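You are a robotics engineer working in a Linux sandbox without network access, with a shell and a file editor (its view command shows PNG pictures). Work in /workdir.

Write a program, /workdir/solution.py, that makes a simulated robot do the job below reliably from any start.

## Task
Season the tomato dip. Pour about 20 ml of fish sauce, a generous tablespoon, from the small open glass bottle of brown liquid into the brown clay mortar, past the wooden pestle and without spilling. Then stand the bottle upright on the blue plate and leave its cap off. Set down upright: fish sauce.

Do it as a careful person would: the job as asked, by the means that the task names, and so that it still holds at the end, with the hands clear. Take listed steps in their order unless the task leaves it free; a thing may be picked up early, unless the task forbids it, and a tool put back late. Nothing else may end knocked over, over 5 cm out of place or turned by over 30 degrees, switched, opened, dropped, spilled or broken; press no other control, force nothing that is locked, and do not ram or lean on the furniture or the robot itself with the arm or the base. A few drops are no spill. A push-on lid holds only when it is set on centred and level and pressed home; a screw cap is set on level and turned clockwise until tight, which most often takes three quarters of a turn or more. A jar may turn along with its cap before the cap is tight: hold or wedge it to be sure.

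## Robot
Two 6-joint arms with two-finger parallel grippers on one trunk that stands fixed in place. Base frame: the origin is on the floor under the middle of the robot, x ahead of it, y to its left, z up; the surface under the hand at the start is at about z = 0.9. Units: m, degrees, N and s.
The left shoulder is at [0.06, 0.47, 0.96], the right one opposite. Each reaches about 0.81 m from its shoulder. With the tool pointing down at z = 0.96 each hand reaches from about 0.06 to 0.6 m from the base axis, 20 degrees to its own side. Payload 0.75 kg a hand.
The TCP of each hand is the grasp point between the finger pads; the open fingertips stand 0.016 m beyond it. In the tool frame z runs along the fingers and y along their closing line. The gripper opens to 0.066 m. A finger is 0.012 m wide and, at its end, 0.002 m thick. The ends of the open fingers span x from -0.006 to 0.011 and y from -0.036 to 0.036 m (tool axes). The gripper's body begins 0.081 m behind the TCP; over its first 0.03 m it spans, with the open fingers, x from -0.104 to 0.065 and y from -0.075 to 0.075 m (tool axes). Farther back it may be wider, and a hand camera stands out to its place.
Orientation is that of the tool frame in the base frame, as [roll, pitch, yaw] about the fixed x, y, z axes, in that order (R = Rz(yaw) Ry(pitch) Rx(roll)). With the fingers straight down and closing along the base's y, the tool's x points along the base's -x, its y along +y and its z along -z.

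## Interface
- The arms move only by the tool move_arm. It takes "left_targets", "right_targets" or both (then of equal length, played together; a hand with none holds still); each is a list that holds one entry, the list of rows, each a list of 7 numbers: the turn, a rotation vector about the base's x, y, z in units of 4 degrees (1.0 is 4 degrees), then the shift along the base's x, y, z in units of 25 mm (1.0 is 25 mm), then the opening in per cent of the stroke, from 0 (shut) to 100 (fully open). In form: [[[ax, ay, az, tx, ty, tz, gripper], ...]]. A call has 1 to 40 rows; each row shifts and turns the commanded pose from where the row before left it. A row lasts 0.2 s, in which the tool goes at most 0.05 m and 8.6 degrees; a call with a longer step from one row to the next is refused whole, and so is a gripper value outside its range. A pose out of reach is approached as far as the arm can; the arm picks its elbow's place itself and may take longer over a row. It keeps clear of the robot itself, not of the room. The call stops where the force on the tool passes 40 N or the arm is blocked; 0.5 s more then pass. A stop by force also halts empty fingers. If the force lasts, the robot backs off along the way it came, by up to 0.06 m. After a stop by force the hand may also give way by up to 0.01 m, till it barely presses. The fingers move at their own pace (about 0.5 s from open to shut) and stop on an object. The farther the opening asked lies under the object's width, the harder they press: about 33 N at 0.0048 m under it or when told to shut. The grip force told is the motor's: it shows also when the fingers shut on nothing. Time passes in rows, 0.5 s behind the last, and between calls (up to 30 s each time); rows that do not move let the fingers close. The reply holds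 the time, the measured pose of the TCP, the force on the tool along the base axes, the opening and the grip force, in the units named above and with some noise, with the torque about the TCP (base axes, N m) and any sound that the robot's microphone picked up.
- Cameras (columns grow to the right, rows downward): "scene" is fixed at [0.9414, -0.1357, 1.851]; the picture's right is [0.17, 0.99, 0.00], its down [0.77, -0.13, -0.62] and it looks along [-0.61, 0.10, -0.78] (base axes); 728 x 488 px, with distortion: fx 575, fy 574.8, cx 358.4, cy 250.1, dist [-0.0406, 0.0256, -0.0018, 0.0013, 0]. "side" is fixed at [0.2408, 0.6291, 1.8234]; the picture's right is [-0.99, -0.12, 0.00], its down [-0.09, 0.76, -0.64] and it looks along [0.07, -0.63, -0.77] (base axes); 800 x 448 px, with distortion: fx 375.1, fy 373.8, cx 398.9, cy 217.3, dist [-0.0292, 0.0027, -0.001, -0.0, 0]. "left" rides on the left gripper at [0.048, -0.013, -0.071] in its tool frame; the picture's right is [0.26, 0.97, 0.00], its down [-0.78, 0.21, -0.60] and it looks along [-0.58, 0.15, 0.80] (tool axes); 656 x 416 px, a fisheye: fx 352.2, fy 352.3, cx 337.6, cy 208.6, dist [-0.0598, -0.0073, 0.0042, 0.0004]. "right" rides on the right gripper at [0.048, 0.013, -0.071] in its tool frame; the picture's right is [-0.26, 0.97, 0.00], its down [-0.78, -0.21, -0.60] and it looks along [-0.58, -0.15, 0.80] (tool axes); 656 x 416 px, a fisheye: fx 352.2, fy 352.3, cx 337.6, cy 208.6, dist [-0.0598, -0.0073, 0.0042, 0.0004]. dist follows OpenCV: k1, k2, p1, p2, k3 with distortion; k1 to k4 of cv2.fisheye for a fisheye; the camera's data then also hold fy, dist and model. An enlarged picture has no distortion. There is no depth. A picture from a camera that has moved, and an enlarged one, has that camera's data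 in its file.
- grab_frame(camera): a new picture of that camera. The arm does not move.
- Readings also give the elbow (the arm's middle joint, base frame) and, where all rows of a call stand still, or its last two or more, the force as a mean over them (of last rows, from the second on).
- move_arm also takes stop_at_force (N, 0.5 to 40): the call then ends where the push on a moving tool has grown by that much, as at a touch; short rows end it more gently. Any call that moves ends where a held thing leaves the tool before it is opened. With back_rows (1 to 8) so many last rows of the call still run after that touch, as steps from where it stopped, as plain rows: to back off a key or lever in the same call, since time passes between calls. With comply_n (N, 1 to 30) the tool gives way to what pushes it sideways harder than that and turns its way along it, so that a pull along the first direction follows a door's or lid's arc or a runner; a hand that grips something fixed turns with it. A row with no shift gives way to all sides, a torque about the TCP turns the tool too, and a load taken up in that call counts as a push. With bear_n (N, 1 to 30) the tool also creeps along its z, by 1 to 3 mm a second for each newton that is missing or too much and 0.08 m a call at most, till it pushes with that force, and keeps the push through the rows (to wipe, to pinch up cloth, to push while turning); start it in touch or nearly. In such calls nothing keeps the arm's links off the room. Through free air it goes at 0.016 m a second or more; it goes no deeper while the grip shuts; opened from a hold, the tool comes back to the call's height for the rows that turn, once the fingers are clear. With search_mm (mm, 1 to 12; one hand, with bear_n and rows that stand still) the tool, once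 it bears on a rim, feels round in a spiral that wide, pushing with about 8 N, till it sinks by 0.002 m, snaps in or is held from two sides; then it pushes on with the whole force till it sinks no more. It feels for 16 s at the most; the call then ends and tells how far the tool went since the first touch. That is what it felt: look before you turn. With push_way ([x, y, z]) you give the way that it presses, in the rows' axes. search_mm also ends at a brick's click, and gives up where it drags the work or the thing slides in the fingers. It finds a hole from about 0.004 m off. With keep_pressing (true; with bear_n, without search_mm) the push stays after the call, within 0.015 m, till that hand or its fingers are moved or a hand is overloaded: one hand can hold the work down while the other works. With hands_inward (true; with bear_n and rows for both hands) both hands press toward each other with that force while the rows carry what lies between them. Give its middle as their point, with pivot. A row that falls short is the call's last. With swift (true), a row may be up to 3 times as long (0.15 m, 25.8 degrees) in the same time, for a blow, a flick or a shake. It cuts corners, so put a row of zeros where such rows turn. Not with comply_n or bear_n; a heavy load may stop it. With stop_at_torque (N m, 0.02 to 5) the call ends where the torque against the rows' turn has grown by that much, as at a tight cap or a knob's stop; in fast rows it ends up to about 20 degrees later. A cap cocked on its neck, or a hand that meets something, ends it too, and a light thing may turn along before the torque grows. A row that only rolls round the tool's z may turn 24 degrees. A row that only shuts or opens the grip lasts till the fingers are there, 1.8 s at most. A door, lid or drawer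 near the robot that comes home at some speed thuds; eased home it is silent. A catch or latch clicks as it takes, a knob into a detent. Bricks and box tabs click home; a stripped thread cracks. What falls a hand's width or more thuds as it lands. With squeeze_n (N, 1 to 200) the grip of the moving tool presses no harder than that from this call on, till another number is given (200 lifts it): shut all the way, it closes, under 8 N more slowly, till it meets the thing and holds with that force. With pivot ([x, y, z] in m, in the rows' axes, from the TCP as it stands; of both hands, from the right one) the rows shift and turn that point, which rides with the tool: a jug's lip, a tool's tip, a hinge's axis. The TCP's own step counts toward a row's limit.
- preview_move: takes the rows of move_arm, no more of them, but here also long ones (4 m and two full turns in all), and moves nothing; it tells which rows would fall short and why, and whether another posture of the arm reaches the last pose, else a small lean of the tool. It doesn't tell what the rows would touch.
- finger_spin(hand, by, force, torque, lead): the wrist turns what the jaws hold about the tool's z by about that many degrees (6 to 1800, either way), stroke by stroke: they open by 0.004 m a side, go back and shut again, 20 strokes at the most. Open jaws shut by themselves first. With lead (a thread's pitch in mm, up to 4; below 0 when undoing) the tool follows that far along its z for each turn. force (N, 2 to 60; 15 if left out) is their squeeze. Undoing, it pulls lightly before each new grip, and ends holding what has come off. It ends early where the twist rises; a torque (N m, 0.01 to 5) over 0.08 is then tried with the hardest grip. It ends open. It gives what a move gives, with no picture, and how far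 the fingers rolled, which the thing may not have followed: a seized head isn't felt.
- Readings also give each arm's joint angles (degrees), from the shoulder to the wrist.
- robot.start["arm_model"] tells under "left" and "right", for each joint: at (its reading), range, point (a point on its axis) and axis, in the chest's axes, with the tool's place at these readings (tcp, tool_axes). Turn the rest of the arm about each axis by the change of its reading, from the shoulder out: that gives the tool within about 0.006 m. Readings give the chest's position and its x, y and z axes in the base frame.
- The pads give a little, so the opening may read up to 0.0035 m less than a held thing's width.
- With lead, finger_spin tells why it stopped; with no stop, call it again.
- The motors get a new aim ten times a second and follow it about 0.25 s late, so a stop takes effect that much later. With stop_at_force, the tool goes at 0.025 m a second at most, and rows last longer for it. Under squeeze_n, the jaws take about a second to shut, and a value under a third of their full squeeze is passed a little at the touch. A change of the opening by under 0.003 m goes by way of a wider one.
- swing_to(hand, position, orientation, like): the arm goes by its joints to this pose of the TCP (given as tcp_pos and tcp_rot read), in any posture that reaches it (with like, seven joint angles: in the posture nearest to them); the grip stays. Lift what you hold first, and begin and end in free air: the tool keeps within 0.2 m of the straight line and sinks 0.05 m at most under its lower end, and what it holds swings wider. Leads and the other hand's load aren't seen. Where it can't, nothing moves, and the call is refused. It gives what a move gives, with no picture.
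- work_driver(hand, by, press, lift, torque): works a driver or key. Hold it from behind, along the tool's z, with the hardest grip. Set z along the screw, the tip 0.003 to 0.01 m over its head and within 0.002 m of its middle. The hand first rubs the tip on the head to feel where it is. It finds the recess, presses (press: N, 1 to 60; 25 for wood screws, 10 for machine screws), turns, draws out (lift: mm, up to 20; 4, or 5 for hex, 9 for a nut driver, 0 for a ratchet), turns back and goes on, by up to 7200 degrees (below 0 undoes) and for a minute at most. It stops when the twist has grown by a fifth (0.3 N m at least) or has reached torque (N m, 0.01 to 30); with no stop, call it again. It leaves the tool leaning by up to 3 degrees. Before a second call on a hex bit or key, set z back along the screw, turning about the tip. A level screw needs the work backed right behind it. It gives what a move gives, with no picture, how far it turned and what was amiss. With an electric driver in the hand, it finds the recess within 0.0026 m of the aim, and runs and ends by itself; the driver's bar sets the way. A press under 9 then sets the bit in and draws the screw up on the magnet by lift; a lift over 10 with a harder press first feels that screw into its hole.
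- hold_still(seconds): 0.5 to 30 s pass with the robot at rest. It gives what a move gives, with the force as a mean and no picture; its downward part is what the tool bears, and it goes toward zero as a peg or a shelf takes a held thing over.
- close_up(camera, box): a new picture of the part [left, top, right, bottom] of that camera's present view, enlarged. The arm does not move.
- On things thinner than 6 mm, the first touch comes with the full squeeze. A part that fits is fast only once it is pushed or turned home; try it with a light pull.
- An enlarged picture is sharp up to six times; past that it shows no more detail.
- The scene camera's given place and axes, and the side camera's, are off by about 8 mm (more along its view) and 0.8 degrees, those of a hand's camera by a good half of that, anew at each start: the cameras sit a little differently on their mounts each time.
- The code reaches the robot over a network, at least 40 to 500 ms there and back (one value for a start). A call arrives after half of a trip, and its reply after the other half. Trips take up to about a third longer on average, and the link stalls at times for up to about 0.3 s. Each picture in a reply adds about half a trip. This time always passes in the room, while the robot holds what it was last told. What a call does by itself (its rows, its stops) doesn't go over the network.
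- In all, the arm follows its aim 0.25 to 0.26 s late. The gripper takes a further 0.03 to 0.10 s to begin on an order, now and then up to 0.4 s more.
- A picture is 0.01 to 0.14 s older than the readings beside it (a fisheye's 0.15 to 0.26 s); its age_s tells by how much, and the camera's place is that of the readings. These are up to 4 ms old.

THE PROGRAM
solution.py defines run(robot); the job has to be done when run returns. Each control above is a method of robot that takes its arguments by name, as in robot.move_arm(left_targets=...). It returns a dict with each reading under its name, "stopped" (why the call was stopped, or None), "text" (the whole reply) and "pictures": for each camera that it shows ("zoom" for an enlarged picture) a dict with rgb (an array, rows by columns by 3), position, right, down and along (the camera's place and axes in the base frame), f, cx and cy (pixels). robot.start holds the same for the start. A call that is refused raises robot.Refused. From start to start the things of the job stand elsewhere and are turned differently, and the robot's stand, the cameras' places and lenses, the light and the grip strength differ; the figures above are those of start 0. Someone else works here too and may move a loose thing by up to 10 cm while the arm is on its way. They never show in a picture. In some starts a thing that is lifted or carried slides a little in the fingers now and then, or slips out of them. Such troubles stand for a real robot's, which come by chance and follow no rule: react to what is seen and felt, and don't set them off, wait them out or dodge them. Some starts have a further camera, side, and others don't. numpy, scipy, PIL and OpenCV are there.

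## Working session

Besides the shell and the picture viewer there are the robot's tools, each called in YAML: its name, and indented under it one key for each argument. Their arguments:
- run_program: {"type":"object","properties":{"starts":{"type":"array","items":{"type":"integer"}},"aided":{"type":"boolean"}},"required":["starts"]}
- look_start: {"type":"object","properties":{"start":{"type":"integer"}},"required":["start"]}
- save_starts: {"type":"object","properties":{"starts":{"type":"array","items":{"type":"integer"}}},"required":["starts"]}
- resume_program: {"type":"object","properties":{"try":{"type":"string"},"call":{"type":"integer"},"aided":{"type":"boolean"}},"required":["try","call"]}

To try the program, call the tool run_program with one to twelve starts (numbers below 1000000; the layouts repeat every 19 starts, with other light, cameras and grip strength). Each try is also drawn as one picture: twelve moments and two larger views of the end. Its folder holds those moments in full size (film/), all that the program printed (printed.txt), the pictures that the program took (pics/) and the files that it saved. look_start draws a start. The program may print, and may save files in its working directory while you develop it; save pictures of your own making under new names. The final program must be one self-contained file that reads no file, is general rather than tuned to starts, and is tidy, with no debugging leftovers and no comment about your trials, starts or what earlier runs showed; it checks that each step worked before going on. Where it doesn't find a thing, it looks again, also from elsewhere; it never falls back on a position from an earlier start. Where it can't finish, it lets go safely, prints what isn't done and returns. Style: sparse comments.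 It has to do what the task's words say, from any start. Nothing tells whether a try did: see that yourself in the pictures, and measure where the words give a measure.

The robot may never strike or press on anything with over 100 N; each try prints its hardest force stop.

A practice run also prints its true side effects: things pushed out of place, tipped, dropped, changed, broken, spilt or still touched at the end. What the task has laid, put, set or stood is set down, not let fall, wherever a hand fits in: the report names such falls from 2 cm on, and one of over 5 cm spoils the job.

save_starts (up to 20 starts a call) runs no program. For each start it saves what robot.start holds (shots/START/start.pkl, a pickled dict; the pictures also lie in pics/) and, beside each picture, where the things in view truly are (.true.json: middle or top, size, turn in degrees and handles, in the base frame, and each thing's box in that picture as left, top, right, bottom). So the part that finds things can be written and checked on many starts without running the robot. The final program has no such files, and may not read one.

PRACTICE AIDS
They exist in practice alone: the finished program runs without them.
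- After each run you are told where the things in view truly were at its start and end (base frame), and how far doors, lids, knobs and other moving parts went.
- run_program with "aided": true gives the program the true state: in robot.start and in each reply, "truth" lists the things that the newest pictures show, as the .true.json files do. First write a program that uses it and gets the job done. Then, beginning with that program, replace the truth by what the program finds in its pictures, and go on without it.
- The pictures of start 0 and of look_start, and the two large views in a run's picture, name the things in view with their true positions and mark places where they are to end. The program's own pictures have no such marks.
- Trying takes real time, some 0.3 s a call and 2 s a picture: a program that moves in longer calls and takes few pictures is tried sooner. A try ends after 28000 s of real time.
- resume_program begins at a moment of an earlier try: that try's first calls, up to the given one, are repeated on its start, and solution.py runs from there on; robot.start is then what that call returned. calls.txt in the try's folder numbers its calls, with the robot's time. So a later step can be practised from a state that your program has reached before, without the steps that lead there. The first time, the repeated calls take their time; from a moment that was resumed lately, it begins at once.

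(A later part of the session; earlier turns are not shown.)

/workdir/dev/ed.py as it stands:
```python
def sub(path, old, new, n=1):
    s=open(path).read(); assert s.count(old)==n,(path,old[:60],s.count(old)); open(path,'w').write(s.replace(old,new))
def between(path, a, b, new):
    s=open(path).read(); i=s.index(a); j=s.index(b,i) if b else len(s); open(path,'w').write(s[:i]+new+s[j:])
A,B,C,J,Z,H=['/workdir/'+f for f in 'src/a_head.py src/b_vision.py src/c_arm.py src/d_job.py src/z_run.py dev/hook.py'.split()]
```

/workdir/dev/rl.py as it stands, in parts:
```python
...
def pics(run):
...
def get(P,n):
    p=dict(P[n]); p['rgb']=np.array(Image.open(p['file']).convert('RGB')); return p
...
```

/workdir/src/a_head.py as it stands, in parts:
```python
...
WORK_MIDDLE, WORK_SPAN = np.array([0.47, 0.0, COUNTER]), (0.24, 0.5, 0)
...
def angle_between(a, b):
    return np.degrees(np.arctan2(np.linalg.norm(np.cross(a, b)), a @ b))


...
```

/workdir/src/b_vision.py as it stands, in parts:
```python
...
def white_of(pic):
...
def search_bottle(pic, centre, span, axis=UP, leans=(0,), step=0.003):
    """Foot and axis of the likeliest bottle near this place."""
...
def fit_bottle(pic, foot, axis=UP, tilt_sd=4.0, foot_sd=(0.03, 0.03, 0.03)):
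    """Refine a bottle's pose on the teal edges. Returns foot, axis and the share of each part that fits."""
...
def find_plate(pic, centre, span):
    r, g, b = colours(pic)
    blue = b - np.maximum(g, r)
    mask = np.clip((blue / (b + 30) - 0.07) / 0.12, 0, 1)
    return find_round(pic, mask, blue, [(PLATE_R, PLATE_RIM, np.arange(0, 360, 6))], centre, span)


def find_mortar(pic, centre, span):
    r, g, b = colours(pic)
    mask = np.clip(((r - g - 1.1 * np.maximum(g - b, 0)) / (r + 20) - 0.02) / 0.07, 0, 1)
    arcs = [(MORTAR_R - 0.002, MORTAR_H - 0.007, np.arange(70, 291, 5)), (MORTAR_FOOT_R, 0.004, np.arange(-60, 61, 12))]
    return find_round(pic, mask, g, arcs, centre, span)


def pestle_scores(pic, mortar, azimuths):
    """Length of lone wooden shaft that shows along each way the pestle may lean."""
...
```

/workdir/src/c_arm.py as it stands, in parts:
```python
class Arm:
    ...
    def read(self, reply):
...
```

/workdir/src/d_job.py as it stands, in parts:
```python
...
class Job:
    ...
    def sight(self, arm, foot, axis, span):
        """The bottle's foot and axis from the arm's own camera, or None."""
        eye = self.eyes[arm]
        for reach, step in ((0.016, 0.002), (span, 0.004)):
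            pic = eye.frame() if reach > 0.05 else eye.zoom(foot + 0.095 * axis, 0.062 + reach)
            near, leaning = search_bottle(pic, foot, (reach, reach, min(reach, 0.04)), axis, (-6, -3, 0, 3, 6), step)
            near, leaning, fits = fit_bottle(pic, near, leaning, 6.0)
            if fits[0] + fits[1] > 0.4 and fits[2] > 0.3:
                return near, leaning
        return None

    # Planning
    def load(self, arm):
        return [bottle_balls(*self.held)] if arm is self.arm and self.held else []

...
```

View /workdir/pics/a.png

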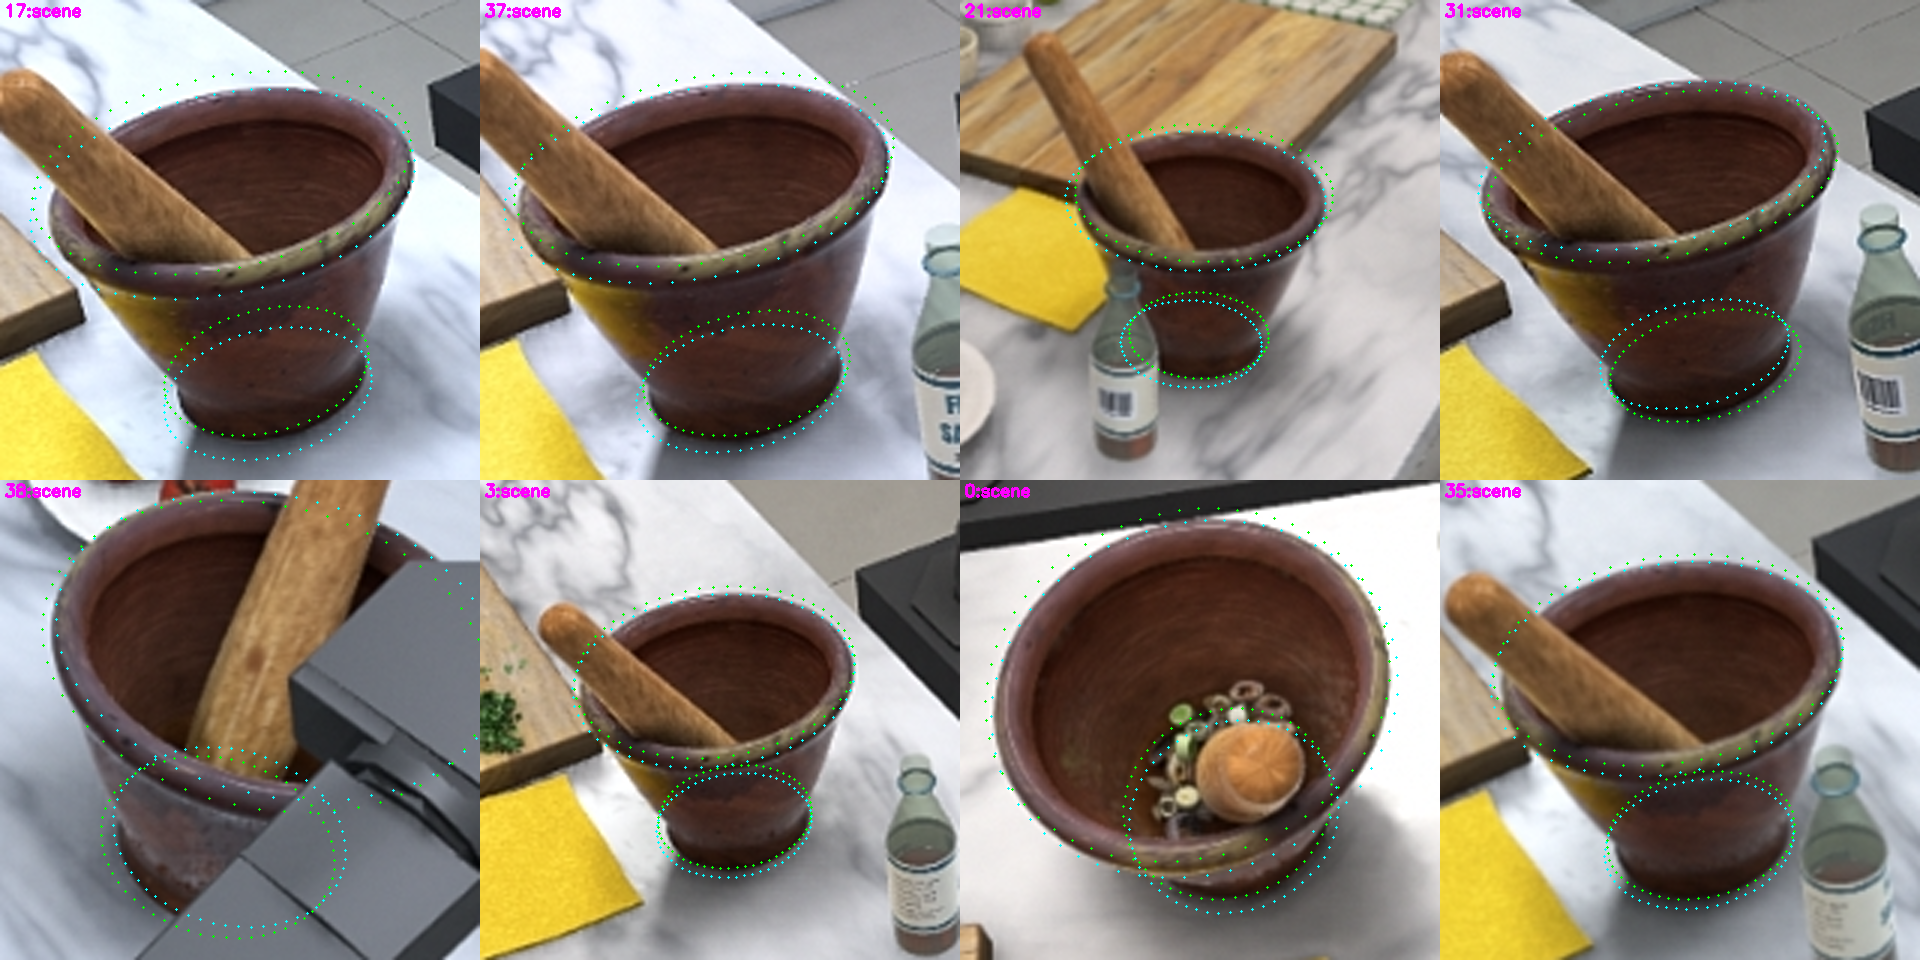

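```bash
cd /workdir && ls runs/*/scale_* | tr '\n' ' '; for d in $(ls runs/*/scale_* | xargs -n1 dirname | uniq); do echo $d; grep -h 'read_level' $d/trace.txt | cut -c1-50; done; python3 - <<'E'
import glob,cv2,numpy as np
fs=sorted(glob.glob('/workdir/runs/017*/scale_*'))
ims=[]
for f in fs:
    im=cv2.resize(cv2.imread(f),(330,330)); cv2.putText(im,f.split('/')[-1],(4,20),0,.6,(255,0,255),2); ims.append(im)
while len(ims)%3: ims.append(ims[0]*0)
cv2.imwrite('/workdir/pics/b.png',np.hstack([np.vstack(ims[i:i+3]) for i in range(0,len(ims),3)]))
E
```

```text
runs/013_start27/scale_a_left.png runs/013_start27/scale_a_scene.png runs/013_start27/scale_a_side.png runs/013_start27/scale_b_left.png runs/013_start27/scale_b_scene.png runs/013_start27/scale_b_side.png runs/013_start8/scale_a_left.png runs/013_start8/scale_a_scene.png runs/013_start8/scale_a_side.png runs/014_start27/scale_0_scene.png runs/014_start27/scale_0_side.png runs/014_start27/scale_1_scene.png runs/014_start27/scale_1_side.png runs/014_start27/scale_2_scene.png runs/014_start27/scale_2_side.png runs/014_start27/scale_3_scene.png runs/014_start27/scale_3_side.png runs/014_start27/scale_4_scene.png runs/014_start27/scale_4_side.png runs/014_start63/scale_0_scene.png runs/014_start63/scale_0_side.png runs/014_start63/scale_1_scene.png runs/014_start63/scale_1_side.png runs/014_start63/scale_2_scene.png runs/014_start63/scale_2_side.png runs/014_start63/scale_3_scene.png runs/014_start63/scale_3_side.png runs/014_start63/scale_4_scene.png runs/014_start63/scale_4_side.png runs/017_start63/scale_0_hand.png runs/017_start63/scale_0_scene.png runs/017_start63/scale_0_side.png runs/017_start63/scale_1_hand.png runs/017_start63/scale_1_scene.png runs/017_start63/scale_1_side.png runs/017_start63/scale_2_hand.png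 runs/017_start63/scale_2_scene.png runs/017_start63/scale_2_side.png runs/013_start27
[ 82 108.6] read_level () -> 0.0705 [0.4444 0.3333
[138 155.6] read_level () -> 0.0577 [0.4444 0.4167
runs/013_start8
[ 89 148.0] read_level () -> 0.0706 [0.4722 0.3611
[140 213.7] read_level () -> 0.0679 [0.5833 0.1667
[168 260.1] read_level () -> 0.0616 [0.5833 0.    
runs/014_start27
[ 88 111.5] read_level () -> 0.0706 [0.3611 0.4722
[142 159.1] read_level () -> 0.0676 [0.3333 0.4444
[184 224.5] read_level () -> 0.0675 [0.3889 0.4167
[219 263.1] read_level () -> 0.0620 [0.3889 0.3889
[254 321.4] read_level () -> 0.0617 [0.4722 0.4167
[302 365.0] read_level () -> 0.0565 [0.3611 0.4444
[343 430.1] read_level () -> 0.0564 [0.4444 0.3889
[395 476.9] read_level () -> 0.0519 [0.5556 0.5   
runs/014_start63
[ 75  89.5] read_level () -> 0.0693 [0.2222 0.3889
[123 131.4] read_level () -> 0.0645 [0.25   0.4167
[163 189.4] read_level () -> 0.0643 [0.2222 0.4444
[196 224.8] read_level () -> 0.0606 [0.25   0.3889
[235 281.8] read_level () -> 0.0603 [0.25   0.3889
[272 318.8] read_level () -> 0.0557 [0.2778 0.3889
[314 378.2] read_level () -> 0.0557 [0.2222 0.4167
[356 416.2] read_level () -> 0.0499 [0.25   0.3889
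runs/017_start63
[ 44  43.4] read_level () -> 0.0690 [0.3056 0.3889
[ 96 163.3] read_level () -> 0.0413 [0.3056 0.4167
```

```bash
cd /workdir && python3 - <<'E'
import glob,cv2,numpy as np
fs=sorted(glob.glob('/workdir/runs/014_start63/scale_*_s*'))+sorted(glob.glob('/workdir/runs/017*/scale_*_s*'))
ims=[]
for f in fs:
    im=cv2.resize(cv2.imread(f),(240,240),interpolation=cv2.INTER_AREA); cv2.putText(im,f.split('/')[-2][:3]+f.split('/')[-1][5:-4],(4,20),0,.6,(255,0,255),2); ims.append(im)
cv2.imwrite('/workdir/pics/b.png',np.hstack([np.vstack(ims[i:i+2]) for i in range(0,len(ims),2)]))
E
```

```text
(no output)
```

View /workdir/pics/b.png

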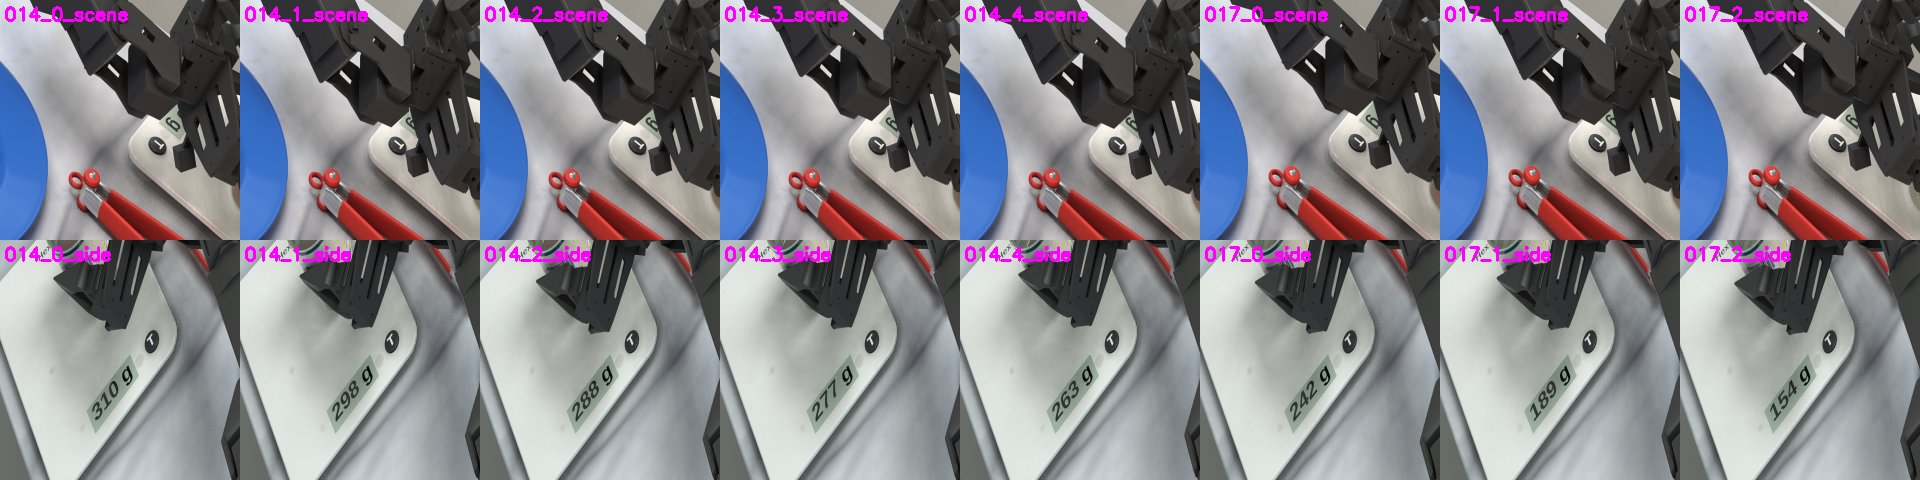

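```bash
cd /workdir && python3 - <<'E'
import glob,re,pickle,numpy as np
n=0
for d in sorted(glob.glob('runs/*')):
    try: L=open(d+'/trace.txt').read().split('\n')
    except: continue
    P=[];S=[]
    for l in L:
        if 'measure_hold' in l: break
        m=re.search(r'spot_bottle scene \(\[(.*?)\]',l)
        if m: P.append(np.array(m[1].split(),float))
        m=re.search(r'sight  -> \(\[(.*?)\]',l)
        if m: S.append(np.array(m[1].split(),float))
    n+=1
    if P and S:
        a=max(np.linalg.norm((p-P[0])[:2]) for p in P[:3]); b=max(np.linalg.norm((s-S[0])[:2]) for s in S); c=np.linalg.norm((S[-1]-P[0])[:2])
        if a>0.025 or b>0.015 or c>0.035: print(d,round(a,3),round(b,3),round(c,3))
    try: log=pickle.load(open(d+'/log.pkl','rb'))[0]
    except: continue
    first={}
    for e in log:
        for t in e[-1].get('truth') or []:
            if any(k in t['name'] for k in('piece','slice','chilli','clove','fish')): continue
            key=t['name']
            first.setdefault(key,[]).append(tuple(t['centre']))
    for k,v in first.items():
        v=np.array(v)
        if np.ptp(v,axis=0).max()>0.015 and k not in('tomato',): print('   ',d,k,np.unique(v.round(2),axis=0).tolist()[:4])
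print(n)
E
```

```text
    runs/009_start1 roasted tomato [[0.69, -0.01, 0.92], [0.69, 0.05, 0.92]]
    runs/009_start12 roasted tomato [[0.69, -0.11, 0.92], [0.69, -0.05, 0.92], [0.74, -0.08, 0.93]]
    runs/009_start19 roasted tomato [[0.64, -0.06, 0.92], [0.64, 0.0, 0.92], [0.7, -0.03, 0.93]]
    runs/009_start2 roasted tomato [[0.64, -0.06, 0.92], [0.64, 0.0, 0.92], [0.7, -0.03, 0.93]]
    runs/009_start26 roasted tomato [[0.64, 0.14, 0.92], [0.64, 0.2, 0.92], [0.7, 0.17, 0.93]]
    runs/009_start6 roasted tomato [[0.64, 0.14, 0.92], [0.64, 0.2, 0.92], [0.7, 0.17, 0.93]]
    runs/010_start39 roasted tomato [[0.69, -0.01, 0.92], [0.69, 0.05, 0.92], [0.74, 0.02, 0.93]]
    runs/010_start42 roasted tomato [[0.69, -0.01, 0.92], [0.69, 0.05, 0.92], [0.74, 0.02, 0.93]]
    runs/010_start44 roasted tomato [[0.64, 0.14, 0.92], [0.64, 0.2, 0.92], [0.7, 0.17, 0.93]]
    runs/010_start47 roasted tomato [[0.64, -0.06, 0.92], [0.64, 0.0, 0.92], [0.7, -0.03, 0.93]]
    runs/010_start48 roasted tomato [[0.64, 0.14, 0.92], [0.64, 0.2, 0.92], [0.7, 0.17, 0.93]]
    runs/010_start51 roasted tomato [[0.64, -0.11, 0.92], [0.64, -0.05, 0.92], [0.7, -0.08, 0.93]]
    runs/011_start57 roasted tomato [[0.64, -0.06, 0.92], [0.64, 0.0, 0.92], [0.7, -0.03, 0.93]]
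runs/011_start62 0.014 0.013 0.037
    runs/011_start62 roasted tomato [[0.69, -0.01, 0.92], [0.69, 0.05, 0.92], [0.74, 0.02, 0.93]]
    runs/011_start63 roasted tomato [[0.64, 0.14, 0.92], [0.64, 0.2, 0.92], [0.7, 0.17, 0.93]]
    runs/011_start65 roasted tomato [[0.64, 0.14, 0.92], [0.64, 0.2, 0.92], [0.7, 0.17, 0.93]]
    runs/011_start69 roasted tomato [[0.69, -0.11, 0.92], [0.69, -0.05, 0.92], [0.74, -0.08, 0.93]]
    runs/011_start74 roasted tomato [[0.69, -0.06, 0.92], [0.69, 0.0, 0.92], [0.74, -0.03, 0.93]]
    runs/013_start27 roasted tomato [[0.64, 0.14, 0.92], [0.64, 0.2, 0.92], [0.7, 0.17, 0.93]]
    runs/013_start8 roasted tomato [[0.64, 0.14, 0.92], [0.64, 0.2, 0.92], [0.7, 0.17, 0.93]]
    runs/014_start27 roasted tomato [[0.64, 0.14, 0.92], [0.64, 0.2, 0.92], [0.7, 0.17, 0.93]]
    runs/014_start63 roasted tomato [[0.64, 0.14, 0.92], [0.64, 0.2, 0.92], [0.7, 0.17, 0.93]]
    runs/015_start40 roasted tomato [[0.64, -0.06, 0.92], [0.64, 0.0, 0.92], [0.7, -0.03, 0.93]]
    runs/015_start41 roasted tomato [[0.64, -0.06, 0.92], [0.64, 0.0, 0.92], [0.7, -0.03, 0.93]]
runs/015_start43 0.013 0.012 0.037
    runs/015_start43 roasted tomato [[0.69, -0.01, 0.92], [0.69, 0.05, 0.92], [0.74, 0.02, 0.93]]
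    runs/015_start45 roasted tomato [[0.64, 0.14, 0.92], [0.64, 0.2, 0.92], [0.7, 0.17, 0.93]]
    runs/015_start46 roasted tomato [[0.64, 0.14, 0.92], [0.64, 0.2, 0.92], [0.7, 0.17, 0.93]]
    runs/015_start48 roasted tomato [[0.64, 0.14, 0.92], [0.64, 0.2, 0.92], [0.7, 0.17, 0.93]]
    runs/015_start49 roasted tomato [[0.64, -0.06, 0.92], [0.64, 0.0, 0.92], [0.7, -0.03, 0.93]]
    runs/015_start8 roasted tomato [[0.64, 0.14, 0.92], [0.64, 0.2, 0.92], [0.7, 0.17, 0.93]]
    runs/016_start41 roasted tomato [[0.64, -0.06, 0.92], [0.64, 0.0, 0.92], [0.7, -0.03, 0.93]]
    runs/016_start46 roasted tomato [[0.64, 0.14, 0.92], [0.64, 0.2, 0.92], [0.7, 0.17, 0.93]]
    runs/016_start49 roasted tomato [[0.64, -0.06, 0.92], [0.64, 0.0, 0.92], [0.7, -0.03, 0.93]]
    runs/016_start50 roasted tomato [[0.69, -0.11, 0.92], [0.69, -0.05, 0.92], [0.74, -0.08, 0.93]]
    runs/016_start52 roasted tomato [[0.64, -0.11, 0.92], [0.64, -0.05, 0.92], [0.7, -0.08, 0.93]]
    runs/016_start53 roasted tomato [[0.64, -0.06, 0.92], [0.64, 0.0, 0.92], [0.7, -0.03, 0.93]]
runs/016_start54 0.004 0.043 0.052
    runs/016_start54 roasted tomato [[0.64, -0.06, 0.92], [0.64, 0.0, 0.92], [0.7, -0.03, 0.93]]
    runs/016_start55 roasted tomato [[0.69, -0.06, 0.92], [0.69, 0.0, 0.92], [0.74, -0.03, 0.93]]
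    runs/016_start56 roasted tomato [[0.69, -0.06, 0.92], [0.69, 0.0, 0.92], [0.74, -0.03, 0.93]]
    runs/016_start58 roasted tomato [[0.69, -0.01, 0.92], [0.69, 0.05, 0.92], [0.74, 0.02, 0.93]]
    runs/017_start63 roasted tomato [[0.64, 0.14, 0.92], [0.64, 0.2, 0.92], [0.7, 0.17, 0.93]]
runs/018_start101 0.006 0.005 0.036
runs/018_start107 0.008 0.006 0.041
runs/018_start108 0.003 0.038 0.054
    runs/028_start100 roasted tomato [[0.69, -0.01, 0.92], [0.69, 0.05, 0.92], [0.74, 0.02, 0.93]]
runs/028_start101 0.006 0.004 0.038
    runs/028_start101 roasted tomato [[0.64, 0.14, 0.92], [0.64, 0.2, 0.92], [0.7, 0.17, 0.93]]
    runs/028_start103 roasted tomato [[0.64, 0.14, 0.92], [0.64, 0.2, 0.92], [0.7, 0.17, 0.93]]
    runs/028_start105 roasted tomato [[0.64, 0.14, 0.92], [0.64, 0.2, 0.92], [0.7, 0.17, 0.93]]
runs/028_start107 0.006 0.005 0.04
    runs/028_start107 roasted tomato [[0.69, -0.11, 0.92], [0.69, -0.05, 0.92], [0.74, -0.08, 0.93]]
    runs/028_start109 roasted tomato [[0.64, -0.11, 0.92], [0.64, -0.05, 0.92], [0.7, -0.08, 0.93]]
    runs/029_start100 roasted tomato [[0.69, -0.01, 0.92], [0.69, 0.05, 0.92], [0.74, 0.02, 0.93]]
runs/029_start101 0.007 0.004 0.037
    runs/029_start101 roasted tomato [[0.64, 0.14, 0.92], [0.64, 0.2, 0.92], [0.7, 0.17, 0.93]]
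    runs/029_start103 roasted tomato [[0.64, 0.14, 0.92], [0.64, 0.2, 0.92], [0.7, 0.17, 0.93]]
runs/029_start105 0.004 0.036 0.053
    runs/029_start105 roasted tomato [[0.64, 0.14, 0.92], [0.64, 0.2, 0.92], [0.7, 0.17, 0.93]]
    runs/029_start109 roasted tomato [[0.64, -0.11, 0.92], [0.64, -0.05, 0.92], [0.7, -0.08, 0.93]]
    runs/029_start114 roasted tomato [[0.64, -0.06, 0.92], [0.64, 0.0, 0.92]]
    runs/029_start115 roasted tomato [[0.69, -0.01, 0.92], [0.69, 0.05, 0.92], [0.74, 0.02, 0.93]]
    runs/029_start122 roasted tomato [[0.64, 0.14, 0.92], [0.64, 0.2, 0.92], [0.7, 0.17, 0.93]]
    runs/029_start57 roasted tomato [[0.64, -0.06, 0.92], [0.64, 0.0, 0.92], [0.7, -0.03, 0.93]]
runs/030_start200 0.004 0.005 0.036
runs/030_start204 0.001 0.009 0.054
runs/030_start207 0.004 0.006 0.035
76
```

```bash
cd /workdir && for r in 016_start54 029_start105 018_start108 030_start204; do echo $r; sed '/measure_hold/q' runs/$r/trace.txt | grep 'sight\|spot_bottle\|close_in\|measure_hold' | cut -c1-175; done
```

```text
016_start54
[  6   0.0] spot_bottle scene ([ 0.4377 -0.1157  0.9   ] 1.0000) [0.6667 0.4167 1.    ]
[  9   9.7] spot_bottle scene ([ 0.4377 -0.1156  0.9   ] 1.0000) [0.6667 0.4444 1.    ]
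[ 12  14.2] sight  -> ([ 0.4485 -0.1067  0.883 ] [ 0.0464 -0.0223  0.9987]) [0.3333 0.7222 0.7143] tcp [ 0.3189 -0.0834  1.011 ] TRUE [0.45, -0.091, 0.986] tilt 0 z [0.9, 1.07
[ 14  17.9] sight  -> ([ 0.4537 -0.1067  0.8923] [ 0.0088 -0.0184  0.9998]) [0.8611 0.8889 0.6429] tcp [ 0.3989 -0.0946  0.9765] TRUE [0.45, -0.091, 0.986] tilt 0 z [0.9, 1.07
[ 19  23.6] sight  -> ([ 0.4543 -0.1067  0.893 ] [ 0.0028 -0.0024  1.    ]) [0.75   0.7778 0.5714] tcp [ 0.4301 -0.1005  0.9723] TRUE [0.45, -0.091, 0.986] tilt 0 z [0.9, 1.07
[ 24  29.0] sight  -> ([ 0.4545 -0.1061  0.8938] [ 0.0002 -0.008   1.    ]) [0.7778 0.5    0.4643] tcp [ 0.4546 -0.105   0.963 ] TRUE [0.45, -0.091, 0.986] tilt 0 z [0.9, 1.07
[ 24  29.0] close_in ( right) -> True trim [ 0.4579 -3.6591 -1.3476]
[ 25  29.0] spot_bottle scene ([ 0.4343 -0.1184  0.8939] 0.4669) [0.6111 0.3611 0.4286]
[ 26  29.0] spot_bottle side ([ 0.4422 -0.0996  0.8939] 0.6786) [0.     0.4722 0.6786]
[ 29  34.3] sight  -> ([ 0.4901 -0.1173  0.9077] [-0.1987  0.0571  0.9784]) [0.1389 0.4167 0.4643] tcp [ 0.4534 -0.1059  0.9931] TRUE [0.448, -0.09, 0.987] tilt 0 z [0.9, 1.07
[ 29  34.3] measure_hold () -> False h 0.0915 out 0.0172 lean 12.1 w 0.0489
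029_start105
[  6   0.0] spot_bottle scene ([0.458  0.0961 0.9001] 1.0000) [0.     0.2222 1.    ]
[  9   6.7] spot_bottle scene ([0.4579 0.0962 0.9001] 1.0000) [0.   0.25 1.  ]
[ 14  14.1] sight  -> ([0.4693 0.1199 0.8989] [-0.0137  0.0054  0.9999]) [0.5556 0.5278 0.6786] tcp [0.3429 0.1382 1.0093] TRUE [0.468, 0.118, 0.986] tilt 0 z [0.9, 1.073]
[ 15  14.1] spot_bottle scene ([0.4586 0.0996 0.8971] 0.9643) [0.     0.1111 0.9643]
[ 16  14.1] spot_bottle side ([0.4699 0.1097 0.8971] 1.0000) [0.5833 0.6389 1.    ]
[ 17  14.1] close_in ( left) -> False trim [-0.0048  0.8442  0.0221]
[ 20  18.5] sight  -> ([0.4684 0.1204 0.8976] [0.0035 0.0038 1.    ]) [0.6111 0.8056 0.6429] tcp [0.3508 0.1624 1.0054] TRUE [0.468, 0.118, 0.986] tilt 0 z [0.9, 1.073]
[ 25  25.6] sight  -> ([0.4684 0.1207 0.8989] [ 0.0076 -0.0039  1.    ]) [0.6944 0.7222 0.5714] tcp [0.4157 0.1406 0.9869] TRUE [0.468, 0.118, 0.986] tilt 0 z [0.9, 1.073]
[ 28  29.3] sight  -> ([0.4684 0.1207 0.8999] [ 0.0067 -0.0021  1.    ]) [0.6111 0.75   0.5357] tcp [0.4438 0.1288 0.9768] TRUE [0.468, 0.118, 0.986] tilt 0 z [0.9, 1.073]
[ 30  31.5] sight  -> ([0.4681 0.1207 0.9   ] [ 0.0071 -0.0042  1.    ]) [0.6667 0.5278 0.4643] tcp [0.4685 0.1207 0.9682] TRUE [0.468, 0.118, 0.986] tilt 0 z [0.9, 1.073]
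[ 30  31.5] close_in ( left) -> True trim [-0.0712  0.2405  0.2256]
[ 31  31.5] spot_bottle scene ([0.4691 0.1206 0.9001] 0.6429) [0.     0.1389 0.6429]
[ 32  31.5] spot_bottle side ([0.4667 0.1222 0.9   ] 1.0000) [0.     0.1389 1.    ]
[ 35  37.6] sight  -> ([0.5055 0.1199 0.9136] [-0.1986  0.0031  0.9801]) [0.1389 0.6111 0.4643] tcp [0.4696 0.1207 0.9955] TRUE [0.468, 0.12, 0.987] tilt 0 z [0.901, 1.074]
[ 35  37.6] measure_hold () -> False h 0.0874 out 0.0155 lean 12.1 w 0.0488
018_start108
[  6   0.0] spot_bottle scene ([ 0.3751 -0.1146  0.9   ] 1.0000) [0.7222 0.5    1.    ]
[  9   8.8] spot_bottle scene ([ 0.3752 -0.1146  0.9   ] 0.9643) [0.7222 0.5278 0.9643]
[ 14  15.3] sight  -> ([ 0.368  -0.1518  0.8958] [0.0066 0.0129 0.9999]) [0.8056 0.8333 0.4286] tcp [ 0.2552 -0.1471  1.0094]
[ 15  15.3] spot_bottle scene ([ 0.3727 -0.117   0.8966] 0.8929) [0.6667 0.4167 0.8929]
[ 16  15.3] spot_bottle side ([ 0.3619 -0.1327  0.8966] 1.0000) [0.     0.3611 1.    ]
[ 17  15.3] close_in ( right) -> False trim [-0.1876 -0.557   0.5823]
[ 23  21.8] sight  -> ([ 0.3709 -0.1498  0.8966] [-0.0075 -0.0092  0.9999]) [0.6111 0.7222 0.6786] tcp [ 0.2498 -0.1826  1.0072]
[ 28  27.9] sight  -> ([ 0.3701 -0.1477  0.8995] [ 0.006  -0.0067  1.    ]) [0.7778 0.7222 0.6071] tcp [ 0.314  -0.165   0.9843]
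[ 33  33.1] sight  -> ([ 0.3699 -0.147   0.9002] [ 0.0041 -0.0001  1.    ]) [0.7778 0.4722 0.5357] tcp [ 0.3452 -0.1545  0.9777]
[ 38  38.1] sight  -> ([ 0.3696 -0.1459  0.9013] [ 0.0056 -0.0028  1.    ]) [0.7778 0.5    0.4643] tcp [ 0.3713 -0.1476  0.9707]
[ 38  38.1] close_in ( right) -> True trim [ 0.0791 -0.2319 -0.2329]
[ 39  38.1] spot_bottle scene ([ 0.372  -0.1476  0.9014] 0.7143) [0.6667 0.5    0.7143]
[ 40  38.1] spot_bottle side ([ 0.3711 -0.1514  0.9014] 0.9286) [0.     0.3056 0.9286]
[ 43  43.4] sight  -> ([ 0.4052 -0.1599  0.9197] [-0.1872  0.0791  0.9791]) [0.2222 0.2222 0.4643] tcp [ 0.3708 -0.1485  1.0001]
[ 43  43.4] measure_hold () -> False h 0.0861 out 0.0143 lean 12.4 w 0.0482
030_start204
[  6   0.0] spot_bottle scene ([ 0.4189 -0.0968  0.8999] 0.6892) [0.6944 0.6944 0.6786]
[  9   7.9] spot_bottle scene ([ 0.4189 -0.0969  0.8999] 0.6984) [0.6944 0.7222 0.6786]
[ 15  16.0] sight  -> ([ 0.48   -0.1087  0.9119] [-0.055   0.0045  0.9985]) [0.6111 0.6944 0.5714] tcp [ 0.2979 -0.064   1.0124]
[ 16  16.0] spot_bottle scene ([ 0.4183 -0.0958  0.9017] 0.7500) [0.6389 0.6944 0.75  ]
[ 17  16.0] spot_bottle side ([ 0.4836 -0.1257  0.9019] 1.0000) [0.5833 0.3611 1.    ]
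[ 18  16.0] close_in ( right) -> False trim [ 0.2099  3.1115 -0.5334]
[ 21  19.6] sight  -> ([ 0.4733 -0.1099  0.9032] [0.0069 0.007  1.    ]) [0.6944 0.7778 0.6786] tcp [ 0.3543 -0.0764  1.0112]
[ 26  25.9] sight  -> ([ 0.4727 -0.1102  0.9048] [ 0.0129 -0.0007  0.9999]) [0.7778 0.9167 0.6071] tcp [ 0.4183 -0.0942  0.991 ]
[ 31  31.1] sight  -> ([ 0.4735 -0.1107  0.9056] [0.003  0.0021 1.    ]) [0.7778 0.6944 0.5714] tcp [ 0.4472 -0.1022  0.9807]
[ 34  34.1] sight  -> ([ 0.4723 -0.1115  0.9058] [0.0099 0.0017 0.9999]) [0.8611 0.6389 0.5714] tcp [ 0.4732 -0.11    0.9758]
[ 34  34.1] close_in ( right) -> True trim [0.035  2.1034 0.0814]
[ 35  34.1] spot_bottle scene ([ 0.4735 -0.1042  0.9057] 0.7143) [0.     0.4722 0.7143]
[ 36  34.1] spot_bottle side ([ 0.4757 -0.1059  0.9059] 1.0000) [0.4444 0.3056 1.    ]
[ 39  38.7] sight  -> ([ 0.4709 -0.1112  0.928 ] [0.0268 0.0297 0.9992]) [0.6944 0.4167 0.5714] tcp [ 0.4727 -0.1092  0.9978]
[ 39  38.7] measure_hold () -> True h 0.0699 out 0.0001 lean 0.8 w 0.049
```

```bash
cd /workdir && grep 'find_mortar\|find_plate' runs/030_start204/trace.txt | head -12 | cut -c1-100; cat runs/030_start204/pics/000_scene.json | tr -d '\n ' | cut -c1-400; echo; python3 dev/rl.py 4 0.6 016_start54:29 029_start105:35 018_start108:43 030_start209:264,232 030_start208:251,291 030_start204:6
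```

```text
[  1   0.0] find_mortar  -> ([ 0.412 -0.267  0.9  ] 0.86199826) 
[  2   0.0] find_mortar  -> ([ 0.412  -0.2665  0.9   ] 0.8667897) 
[  3   0.0] find_mortar  -> ([ 0.482  -0.3075  0.9   ] 0.8367471) 
[  4   0.0] find_plate  -> ([0.3615 0.095  0.9   ] 0.92563915) 
[ 18  16.0] find_mortar  -> ([ 0.4665 -0.278   0.9018] 0.85954124) 
[ 40  38.7] find_mortar  -> ([ 0.463  -0.2795  0.9058] 0.68868935) 
[ 44  44.9] find_mortar  -> ([ 0.463  -0.2795  0.9058] 0.76151) 
[ 50  50.2] find_mortar  -> ([ 0.463  -0.2795  0.9058] 0.7120928) 
[ 53  56.9] find_mortar  -> ([ 0.4645 -0.281   0.9058] 0.74750805) 
[ 98  92.0] find_mortar  -> ([ 0.463  -0.279   0.9058] 0.7282967) 
[101  99.3] find_mortar  -> ([ 0.4645 -0.281   0.9058] 0.7539764) 
[131 128.6] find_plate  -> ([0.4145 0.0775 0.9058] 0.78086394) 
{"position":[-0.0338,0.7947,2.0597],"right":[-0.9023,-0.4311,0.0],"down":[-0.3113,0.6516,-0.6917],"along":[0.2982,-0.6242,-0.7221],"f":578.7,"cx":358.4,"cy":250.1,"fy":578.5,"dist":[-0.0406,0.0256,-0.0018,0.0013,0],"model":"radial","age_s":0.137}
```

View /workdir/pics/a.png

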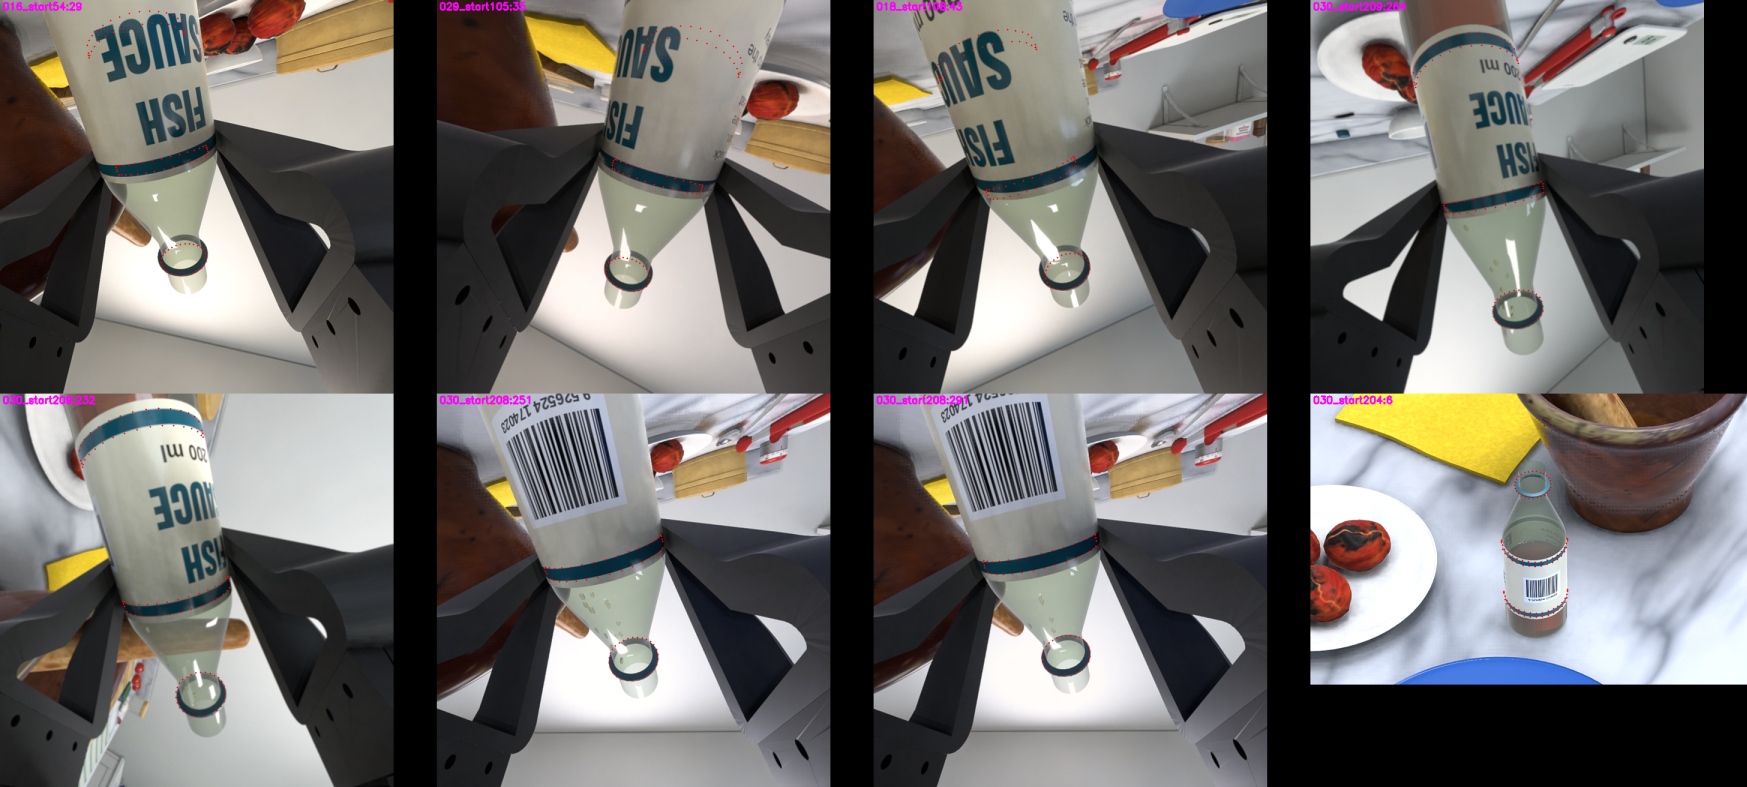

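```bash
cd /workdir && cat > dev/inhand2.py <<'E'
exec(open('/workdir/dev/rl.py').read().split("if __name__")[0])
import re,time
C=[]
for d in sorted(sum([glob.glob(f'/workdir/runs/{a}_*') for a in '016 018 028 029 030'.split()],[])):
    L=open(d+'/trace.txt').read().split('\n')
    for i,l in enumerate(L):
        m=re.match(r'\[ *(\d+) +[\d.]+\] measure_hold \(\) -> (\w+) h ([\d.]+) out (\S+) lean (\S+) w (\S+)',l)
        if m:
            f=re.search(r'\) \[(.*?)\] tcp',L[i-1])
            if f: C.append((d.split('/')[-1],int(m[1]),float(m[3]),float(m[4]),float(m[5]),np.array(f[1].split(),float)))
F=np.array([c[5] for c in C]); print(len(C),np.percentile(F,[1,5,25,50],axis=0),np.percentile(F.sum(1),[1,5,25,50]))
for c in sorted(C,key=lambda c:c[5].sum())[:32]: print(*c)
E
python3 dev/inhand2.py
```

```text
476 [[0.     0.2222 0.3571]
 [0.1667 0.2778 0.4286]
 [0.5278 0.4167 0.5   ]
 [0.7222 0.5278 0.5714]] [0.9087 1.2243 1.5436 1.758 ]
016_start41 53 0.1576 0.0118 2.9 [0.     0.4167 0.3571]
016_start41 40 0.1536 0.0125 3.4 [0.     0.4444 0.3571]
016_start41 44 0.1537 0.0124 3.2 [0.     0.4444 0.3571]
028_start103 36 0.1502 -0.0066 2.3 [0.     0.4722 0.4286]
018_start107 67 0.1499 -0.0076 1.0 [0.     0.4444 0.4643]
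018_start108 43 0.0861 0.0143 12.4 [0.2222 0.2222 0.4643]
016_start55 254 0.1505 -0.018 0.8 [0.     0.4722 0.5   ]
028_start107 182 0.0721 -0.0074 1.6 [0.1111 0.3611 0.5   ]
018_start107 50 0.1496 -0.0081 1.9 [0.     0.4444 0.5357]
018_start107 194 0.0741 -0.0006 1.9 [0.1944 0.3333 0.4643]
016_start55 267 0.1506 -0.0179 0.8 [0.  0.5 0.5]
028_start103 35 0.1502 -0.0065 2.0 [0.  0.5 0.5]
028_start103 41 0.1504 -0.0065 1.7 [0.  0.5 0.5]
016_start54 29 0.0915 0.0172 12.1 [0.1389 0.4167 0.4643]
029_start115 43 0.1556 0.0004 4.6 [0.     0.5556 0.4643]
029_start115 37 0.1556 0.0003 4.9 [0.     0.5833 0.4643]
029_start115 36 0.1556 0.0003 4.7 [0.     0.6111 0.4643]
016_start55 274 0.1507 -0.0179 1.2 [0.     0.5833 0.5   ]
028_start107 88 0.0729 -0.0045 0.5 [0.4722 0.2222 0.4286]
018_start107 201 0.0739 -0.0002 2.2 [0.4167 0.3056 0.4643]
016_start46 117 0.0686 0.0005 0.7 [0.5556 0.2222 0.4286]
016_start41 252 0.0936 0.0184 12.2 [0.1667 0.5833 0.4643]
029_start105 35 0.0874 0.0155 12.1 [0.1389 0.6111 0.4643]
018_start107 110 0.0689 -0.0003 0.9 [0.5    0.3611 0.3571]
028_start107 176 0.0694 -0.0009 0.7 [0.5556 0.2778 0.3929]
018_start107 40 0.072 0.0013 1.5 [0.5278 0.3056 0.3929]
016_start46 52 0.0687 0.0004 0.7 [0.5833 0.2222 0.4286]
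028_start107 52 0.0711 -0.003 0.6 [0.5556 0.25   0.4286]
028_start107 131 0.086 -0.0074 2.2 [0.4167 0.4444 0.3929]
028_start107 39 0.0703 -0.0012 1.6 [0.5556 0.3056 0.3929]
028_start107 46 0.0708 -0.0027 0.7 [0.3889 0.3333 0.5357]
028_start107 83 0.0728 -0.0044 0.6 [0.3889 0.3333 0.5357]
```

```bash
cd /workdir && cat > dev/inhand3.py <<'E'
exec(open('/workdir/dev/rl.py').read().split("if __name__")[0])
import re
def prior(d,n):
    L=open(f'/workdir/runs/{d}/trace.txt').read(); log=pickle.load(open(f'/workdir/runs/{d}/log.pkl','rb'))[0]
    P=pics(d); pic=get(P,n); hand=pic['camera']
    tcp=lambda n:np.array(re.search(r'\[ *%d +[\d.]+\] sight.*tcp \[(.*?)\]'%n,L)[1].split(),float)
    k=max(int(m[1]) for m in re.finditer(r'\[ *(\d+) +[\d.]+\] sight  -> \(',L) if int(m[1])<n)
    Rc=lambda p:np.c_[p['right'],p['down'],p['along']]
    T=Rc(P[n])@Rc(P[k]).T; f,a,_=P[k]['fit']
    return pic,tcp(n)+T@(f-tcp(k)),T@a,tcp(n)
for d,n in (('016_start54',29),('029_start105',35),('018_start108',43),('016_start41',252),('030_start208',251),('030_start208',291),('030_start209',264),('028_start107',182),('018_start107',194)):
    pic,foot,axis,tcp=prior(d,n); s=f'{d}:{n}'
    for reach,step in ((.016,.002),(.04,.004)):
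        f,a=search_bottle(pic,foot,(reach,)*3,axis,(-6,-3,0,3,6),step); f,a,fits=fit_bottle(pic,f,a,6.)
        r=f-tcp; h=-r@a; s+=f' | h {h:.3f} off {np.linalg.norm(r+h*a):.3f} lean {angle_between(a,axis):.1f} {fits.round(2)}'
    print(s)
E
python3 dev/inhand3.py
```

```text
016_start54:29 | h 0.091 off 0.020 lean 12.6 [0.19 0.36 0.5 ] | h 0.100 off 0.001 lean 0.3 [0.   0.94 0.46]
029_start105:35 | h 0.087 off 0.019 lean 12.3 [0.14 0.61 0.46] | h 0.091 off 0.006 lean 4.8 [0.   0.92 0.61]
018_start108:43 | h 0.086 off 0.019 lean 12.7 [0.22 0.22 0.46] | h 0.096 off 0.003 lean 0.3 [0.   0.81 0.61]
016_start41:252 | h 0.093 off 0.021 lean 12.2 [0.25 0.31 0.46] | h 0.100 off 0.002 lean 0.5 [0.   0.78 0.54]
030_start208:251 | h 0.098 off 0.002 lean 0.6 [0.   0.89 0.57] | h 0.098 off 0.002 lean 0.4 [0.   0.89 0.57]
030_start208:291 | h 0.100 off 0.001 lean 1.1 [0.   0.89 0.61] | h 0.100 off 0.001 lean 1.1 [0.   0.89 0.61]
030_start209:264 | h 0.090 off 0.003 lean 7.6 [0.42 0.5  0.5 ] | h 0.090 off 0.003 lean 7.6 [0.42 0.5  0.5 ]
028_start107:182 | h 0.072 off 0.008 lean 2.1 [0.11 0.36 0.54] | h 0.072 off 0.008 lean 2.1 [0.11 0.36 0.5 ]
018_start107:194 | h 0.074 off 0.001 lean 2.0 [0.19 0.33 0.46] | h 0.074 off 0.001 lean 2.0 [0.19 0.33 0.46]
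```

```bash
cd /workdir && python3 - <<'E'
exec(open('/workdir/dev/ed.py').read())
sub(J,"""        eye = self.eyes[arm]
        for reach, step in""","""        eye, best, seen = self.eyes[arm], 0, None
        for reach, step in""")
sub(J,"""            if fits[0] + fits[1] > 0.4 and fits[2] > 0.3:
                return near, leaning
        return None
""","""            # The lettering can pass for a poorly seen lower band.
            mark = max(fits[0], 0.3) + fits[1] + fits[2]
            if fits[0] + fits[1] > 0.4 and fits[2] > 0.3 and mark > best:
                best, seen = mark, (near, leaning)
                if fits[0] > 0.3:
                    break
        return seen
""")
E
cat > dev/scene_only.py <<'E'
exec(open('/workdir/dev/rl.py').read().split("if __name__")[0])
from multiprocessing import Pool
def one(s):
    S=pickle.load(open(f'/workdir/shots/{s}/start.pkl','rb')); pic=dict(S['pictures']['scene'])
    for k in ('position','right','down','along'): pic[k]=np.array(pic[k])
    pic['white']=white_of(pic); pic['unsure']=pic['along']; T={}
    for f in glob.glob(f'/workdir/shots/{s}/pics/*.true.json'):
        t=json.load(open(f)); T.update({x['name']:x for x in (t if isinstance(t,list) else t['things'])})
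    M,B,Pl=[np.r_[T[k]['centre'][:2],0.9] for k in ('clay mortar','fish sauce bottle','dinner plate')]
    b=search_bottle(pic,WORK_MIDDLE,WORK_SPAN)[0]; m,ms=find_mortar(pic,WORK_MIDDLE,WORK_SPAN); p,ps=find_plate(pic,WORK_MIDDLE,WORK_SPAN)
    az=np.arange(0,360,5); a=az[pestle_scores(pic,m,az).argmax()]
    e=[round(np.linalg.norm(x-y)*1e3) for x,y in ((b,B),(m,M),(p,Pl))]
    return s,'side' in S['pictures'],e,round(float(ms),2),round(float(ps),2),int(a)
ss=sorted(int(x) for x in os.listdir('/workdir/shots'))
with Pool(2) as p:
    for r in p.map(one,ss):
        if max(r[2])>35 or min(r[3:5])<.62 or abs(r[5]-20)>10 or not r[1]: print(*r)
E
```

```text
(no output)
```

save_starts:
  starts: [140,141,142,143,144,145,146,147,148,149,150,151,152,153,154,155,156,157,158,159]

```text
shots/140: start.pkl, pics/000_scene.true.json, pics/000_right.true.json, pics/000_left.true.json, pics/000_side.true.json
shots/141: start.pkl, pics/000_scene.true.json, pics/000_right.true.json, pics/000_left.true.json, pics/000_side.true.json
shots/142: start.pkl, pics/000_scene.true.json, pics/000_right.true.json, pics/000_left.true.json, pics/000_side.true.json
shots/143: start.pkl, pics/000_scene.true.json, pics/000_right.true.json, pics/000_left.true.json, pics/000_side.true.json
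shots/144: start.pkl, pics/000_scene.true.json, pics/000_right.true.json, pics/000_left.true.json, pics/000_side.true.json
shots/145: start.pkl, pics/000_scene.true.json, pics/000_right.true.json, pics/000_left.true.json, pics/000_side.true.json
shots/146: start.pkl, pics/000_scene.true.json, pics/000_right.true.json, pics/000_left.true.json, pics/000_side.true.json
shots/147: start.pkl, pics/000_scene.true.json, pics/000_right.true.json, pics/000_left.true.json, pics/000_side.true.json
shots/148: start.pkl, pics/000_scene.true.json, pics/000_right.true.json, pics/000_left.true.json, pics/000_side.true.json
shots/149: start.pkl, pics/000_scene.true.json, pics/000_right.true.json, pics/000_left.true.json, pics/000_side.true.json
shots/150: start.pkl, pics/000_scene.true.json, pics/000_right.true.json, pics/000_left.true.json, pics/000_side.true.json
shots/151: start.pkl, pics/000_scene.true.json, pics/000_right.true.json, pics/000_left.true.json, pics/000_side.true.json
shots/152: start.pkl, pics/000_scene.true.json, pics/000_right.true.json, pics/000_left.true.json, pics/000_side.true.json
shots/153: start.pkl, pics/000_scene.true.json, pics/000_right.true.json, pics/000_left.true.json, pics/000_side.true.json
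shots/154: start.pkl, pics/000_scene.true.json, pics/000_right.true.json, pics/000_left.true.json, pics/000_side.true.json
shots/155: start.pkl, pics/000_scene.true.json, pics/000_right.true.json, pics/000_left.true.json, pics/000_side.true.json
shots/156: start.pkl, pics/000_scene.true.json, pics/000_right.true.json, pics/000_left.true.json, pics/000_side.true.json
shots/157: start.pkl, pics/000_scene.true.json, pics/000_right.true.json, pics/000_left.true.json, pics/000_side.true.json
shots/158: start.pkl, pics/000_scene.true.json, pics/000_right.true.json, pics/000_left.true.json, pics/000_side.true.json
shots/159: start.pkl, pics/000_scene.true.json, pics/000_right.true.json, pics/000_left.true.json, pics/000_side.true.json
```

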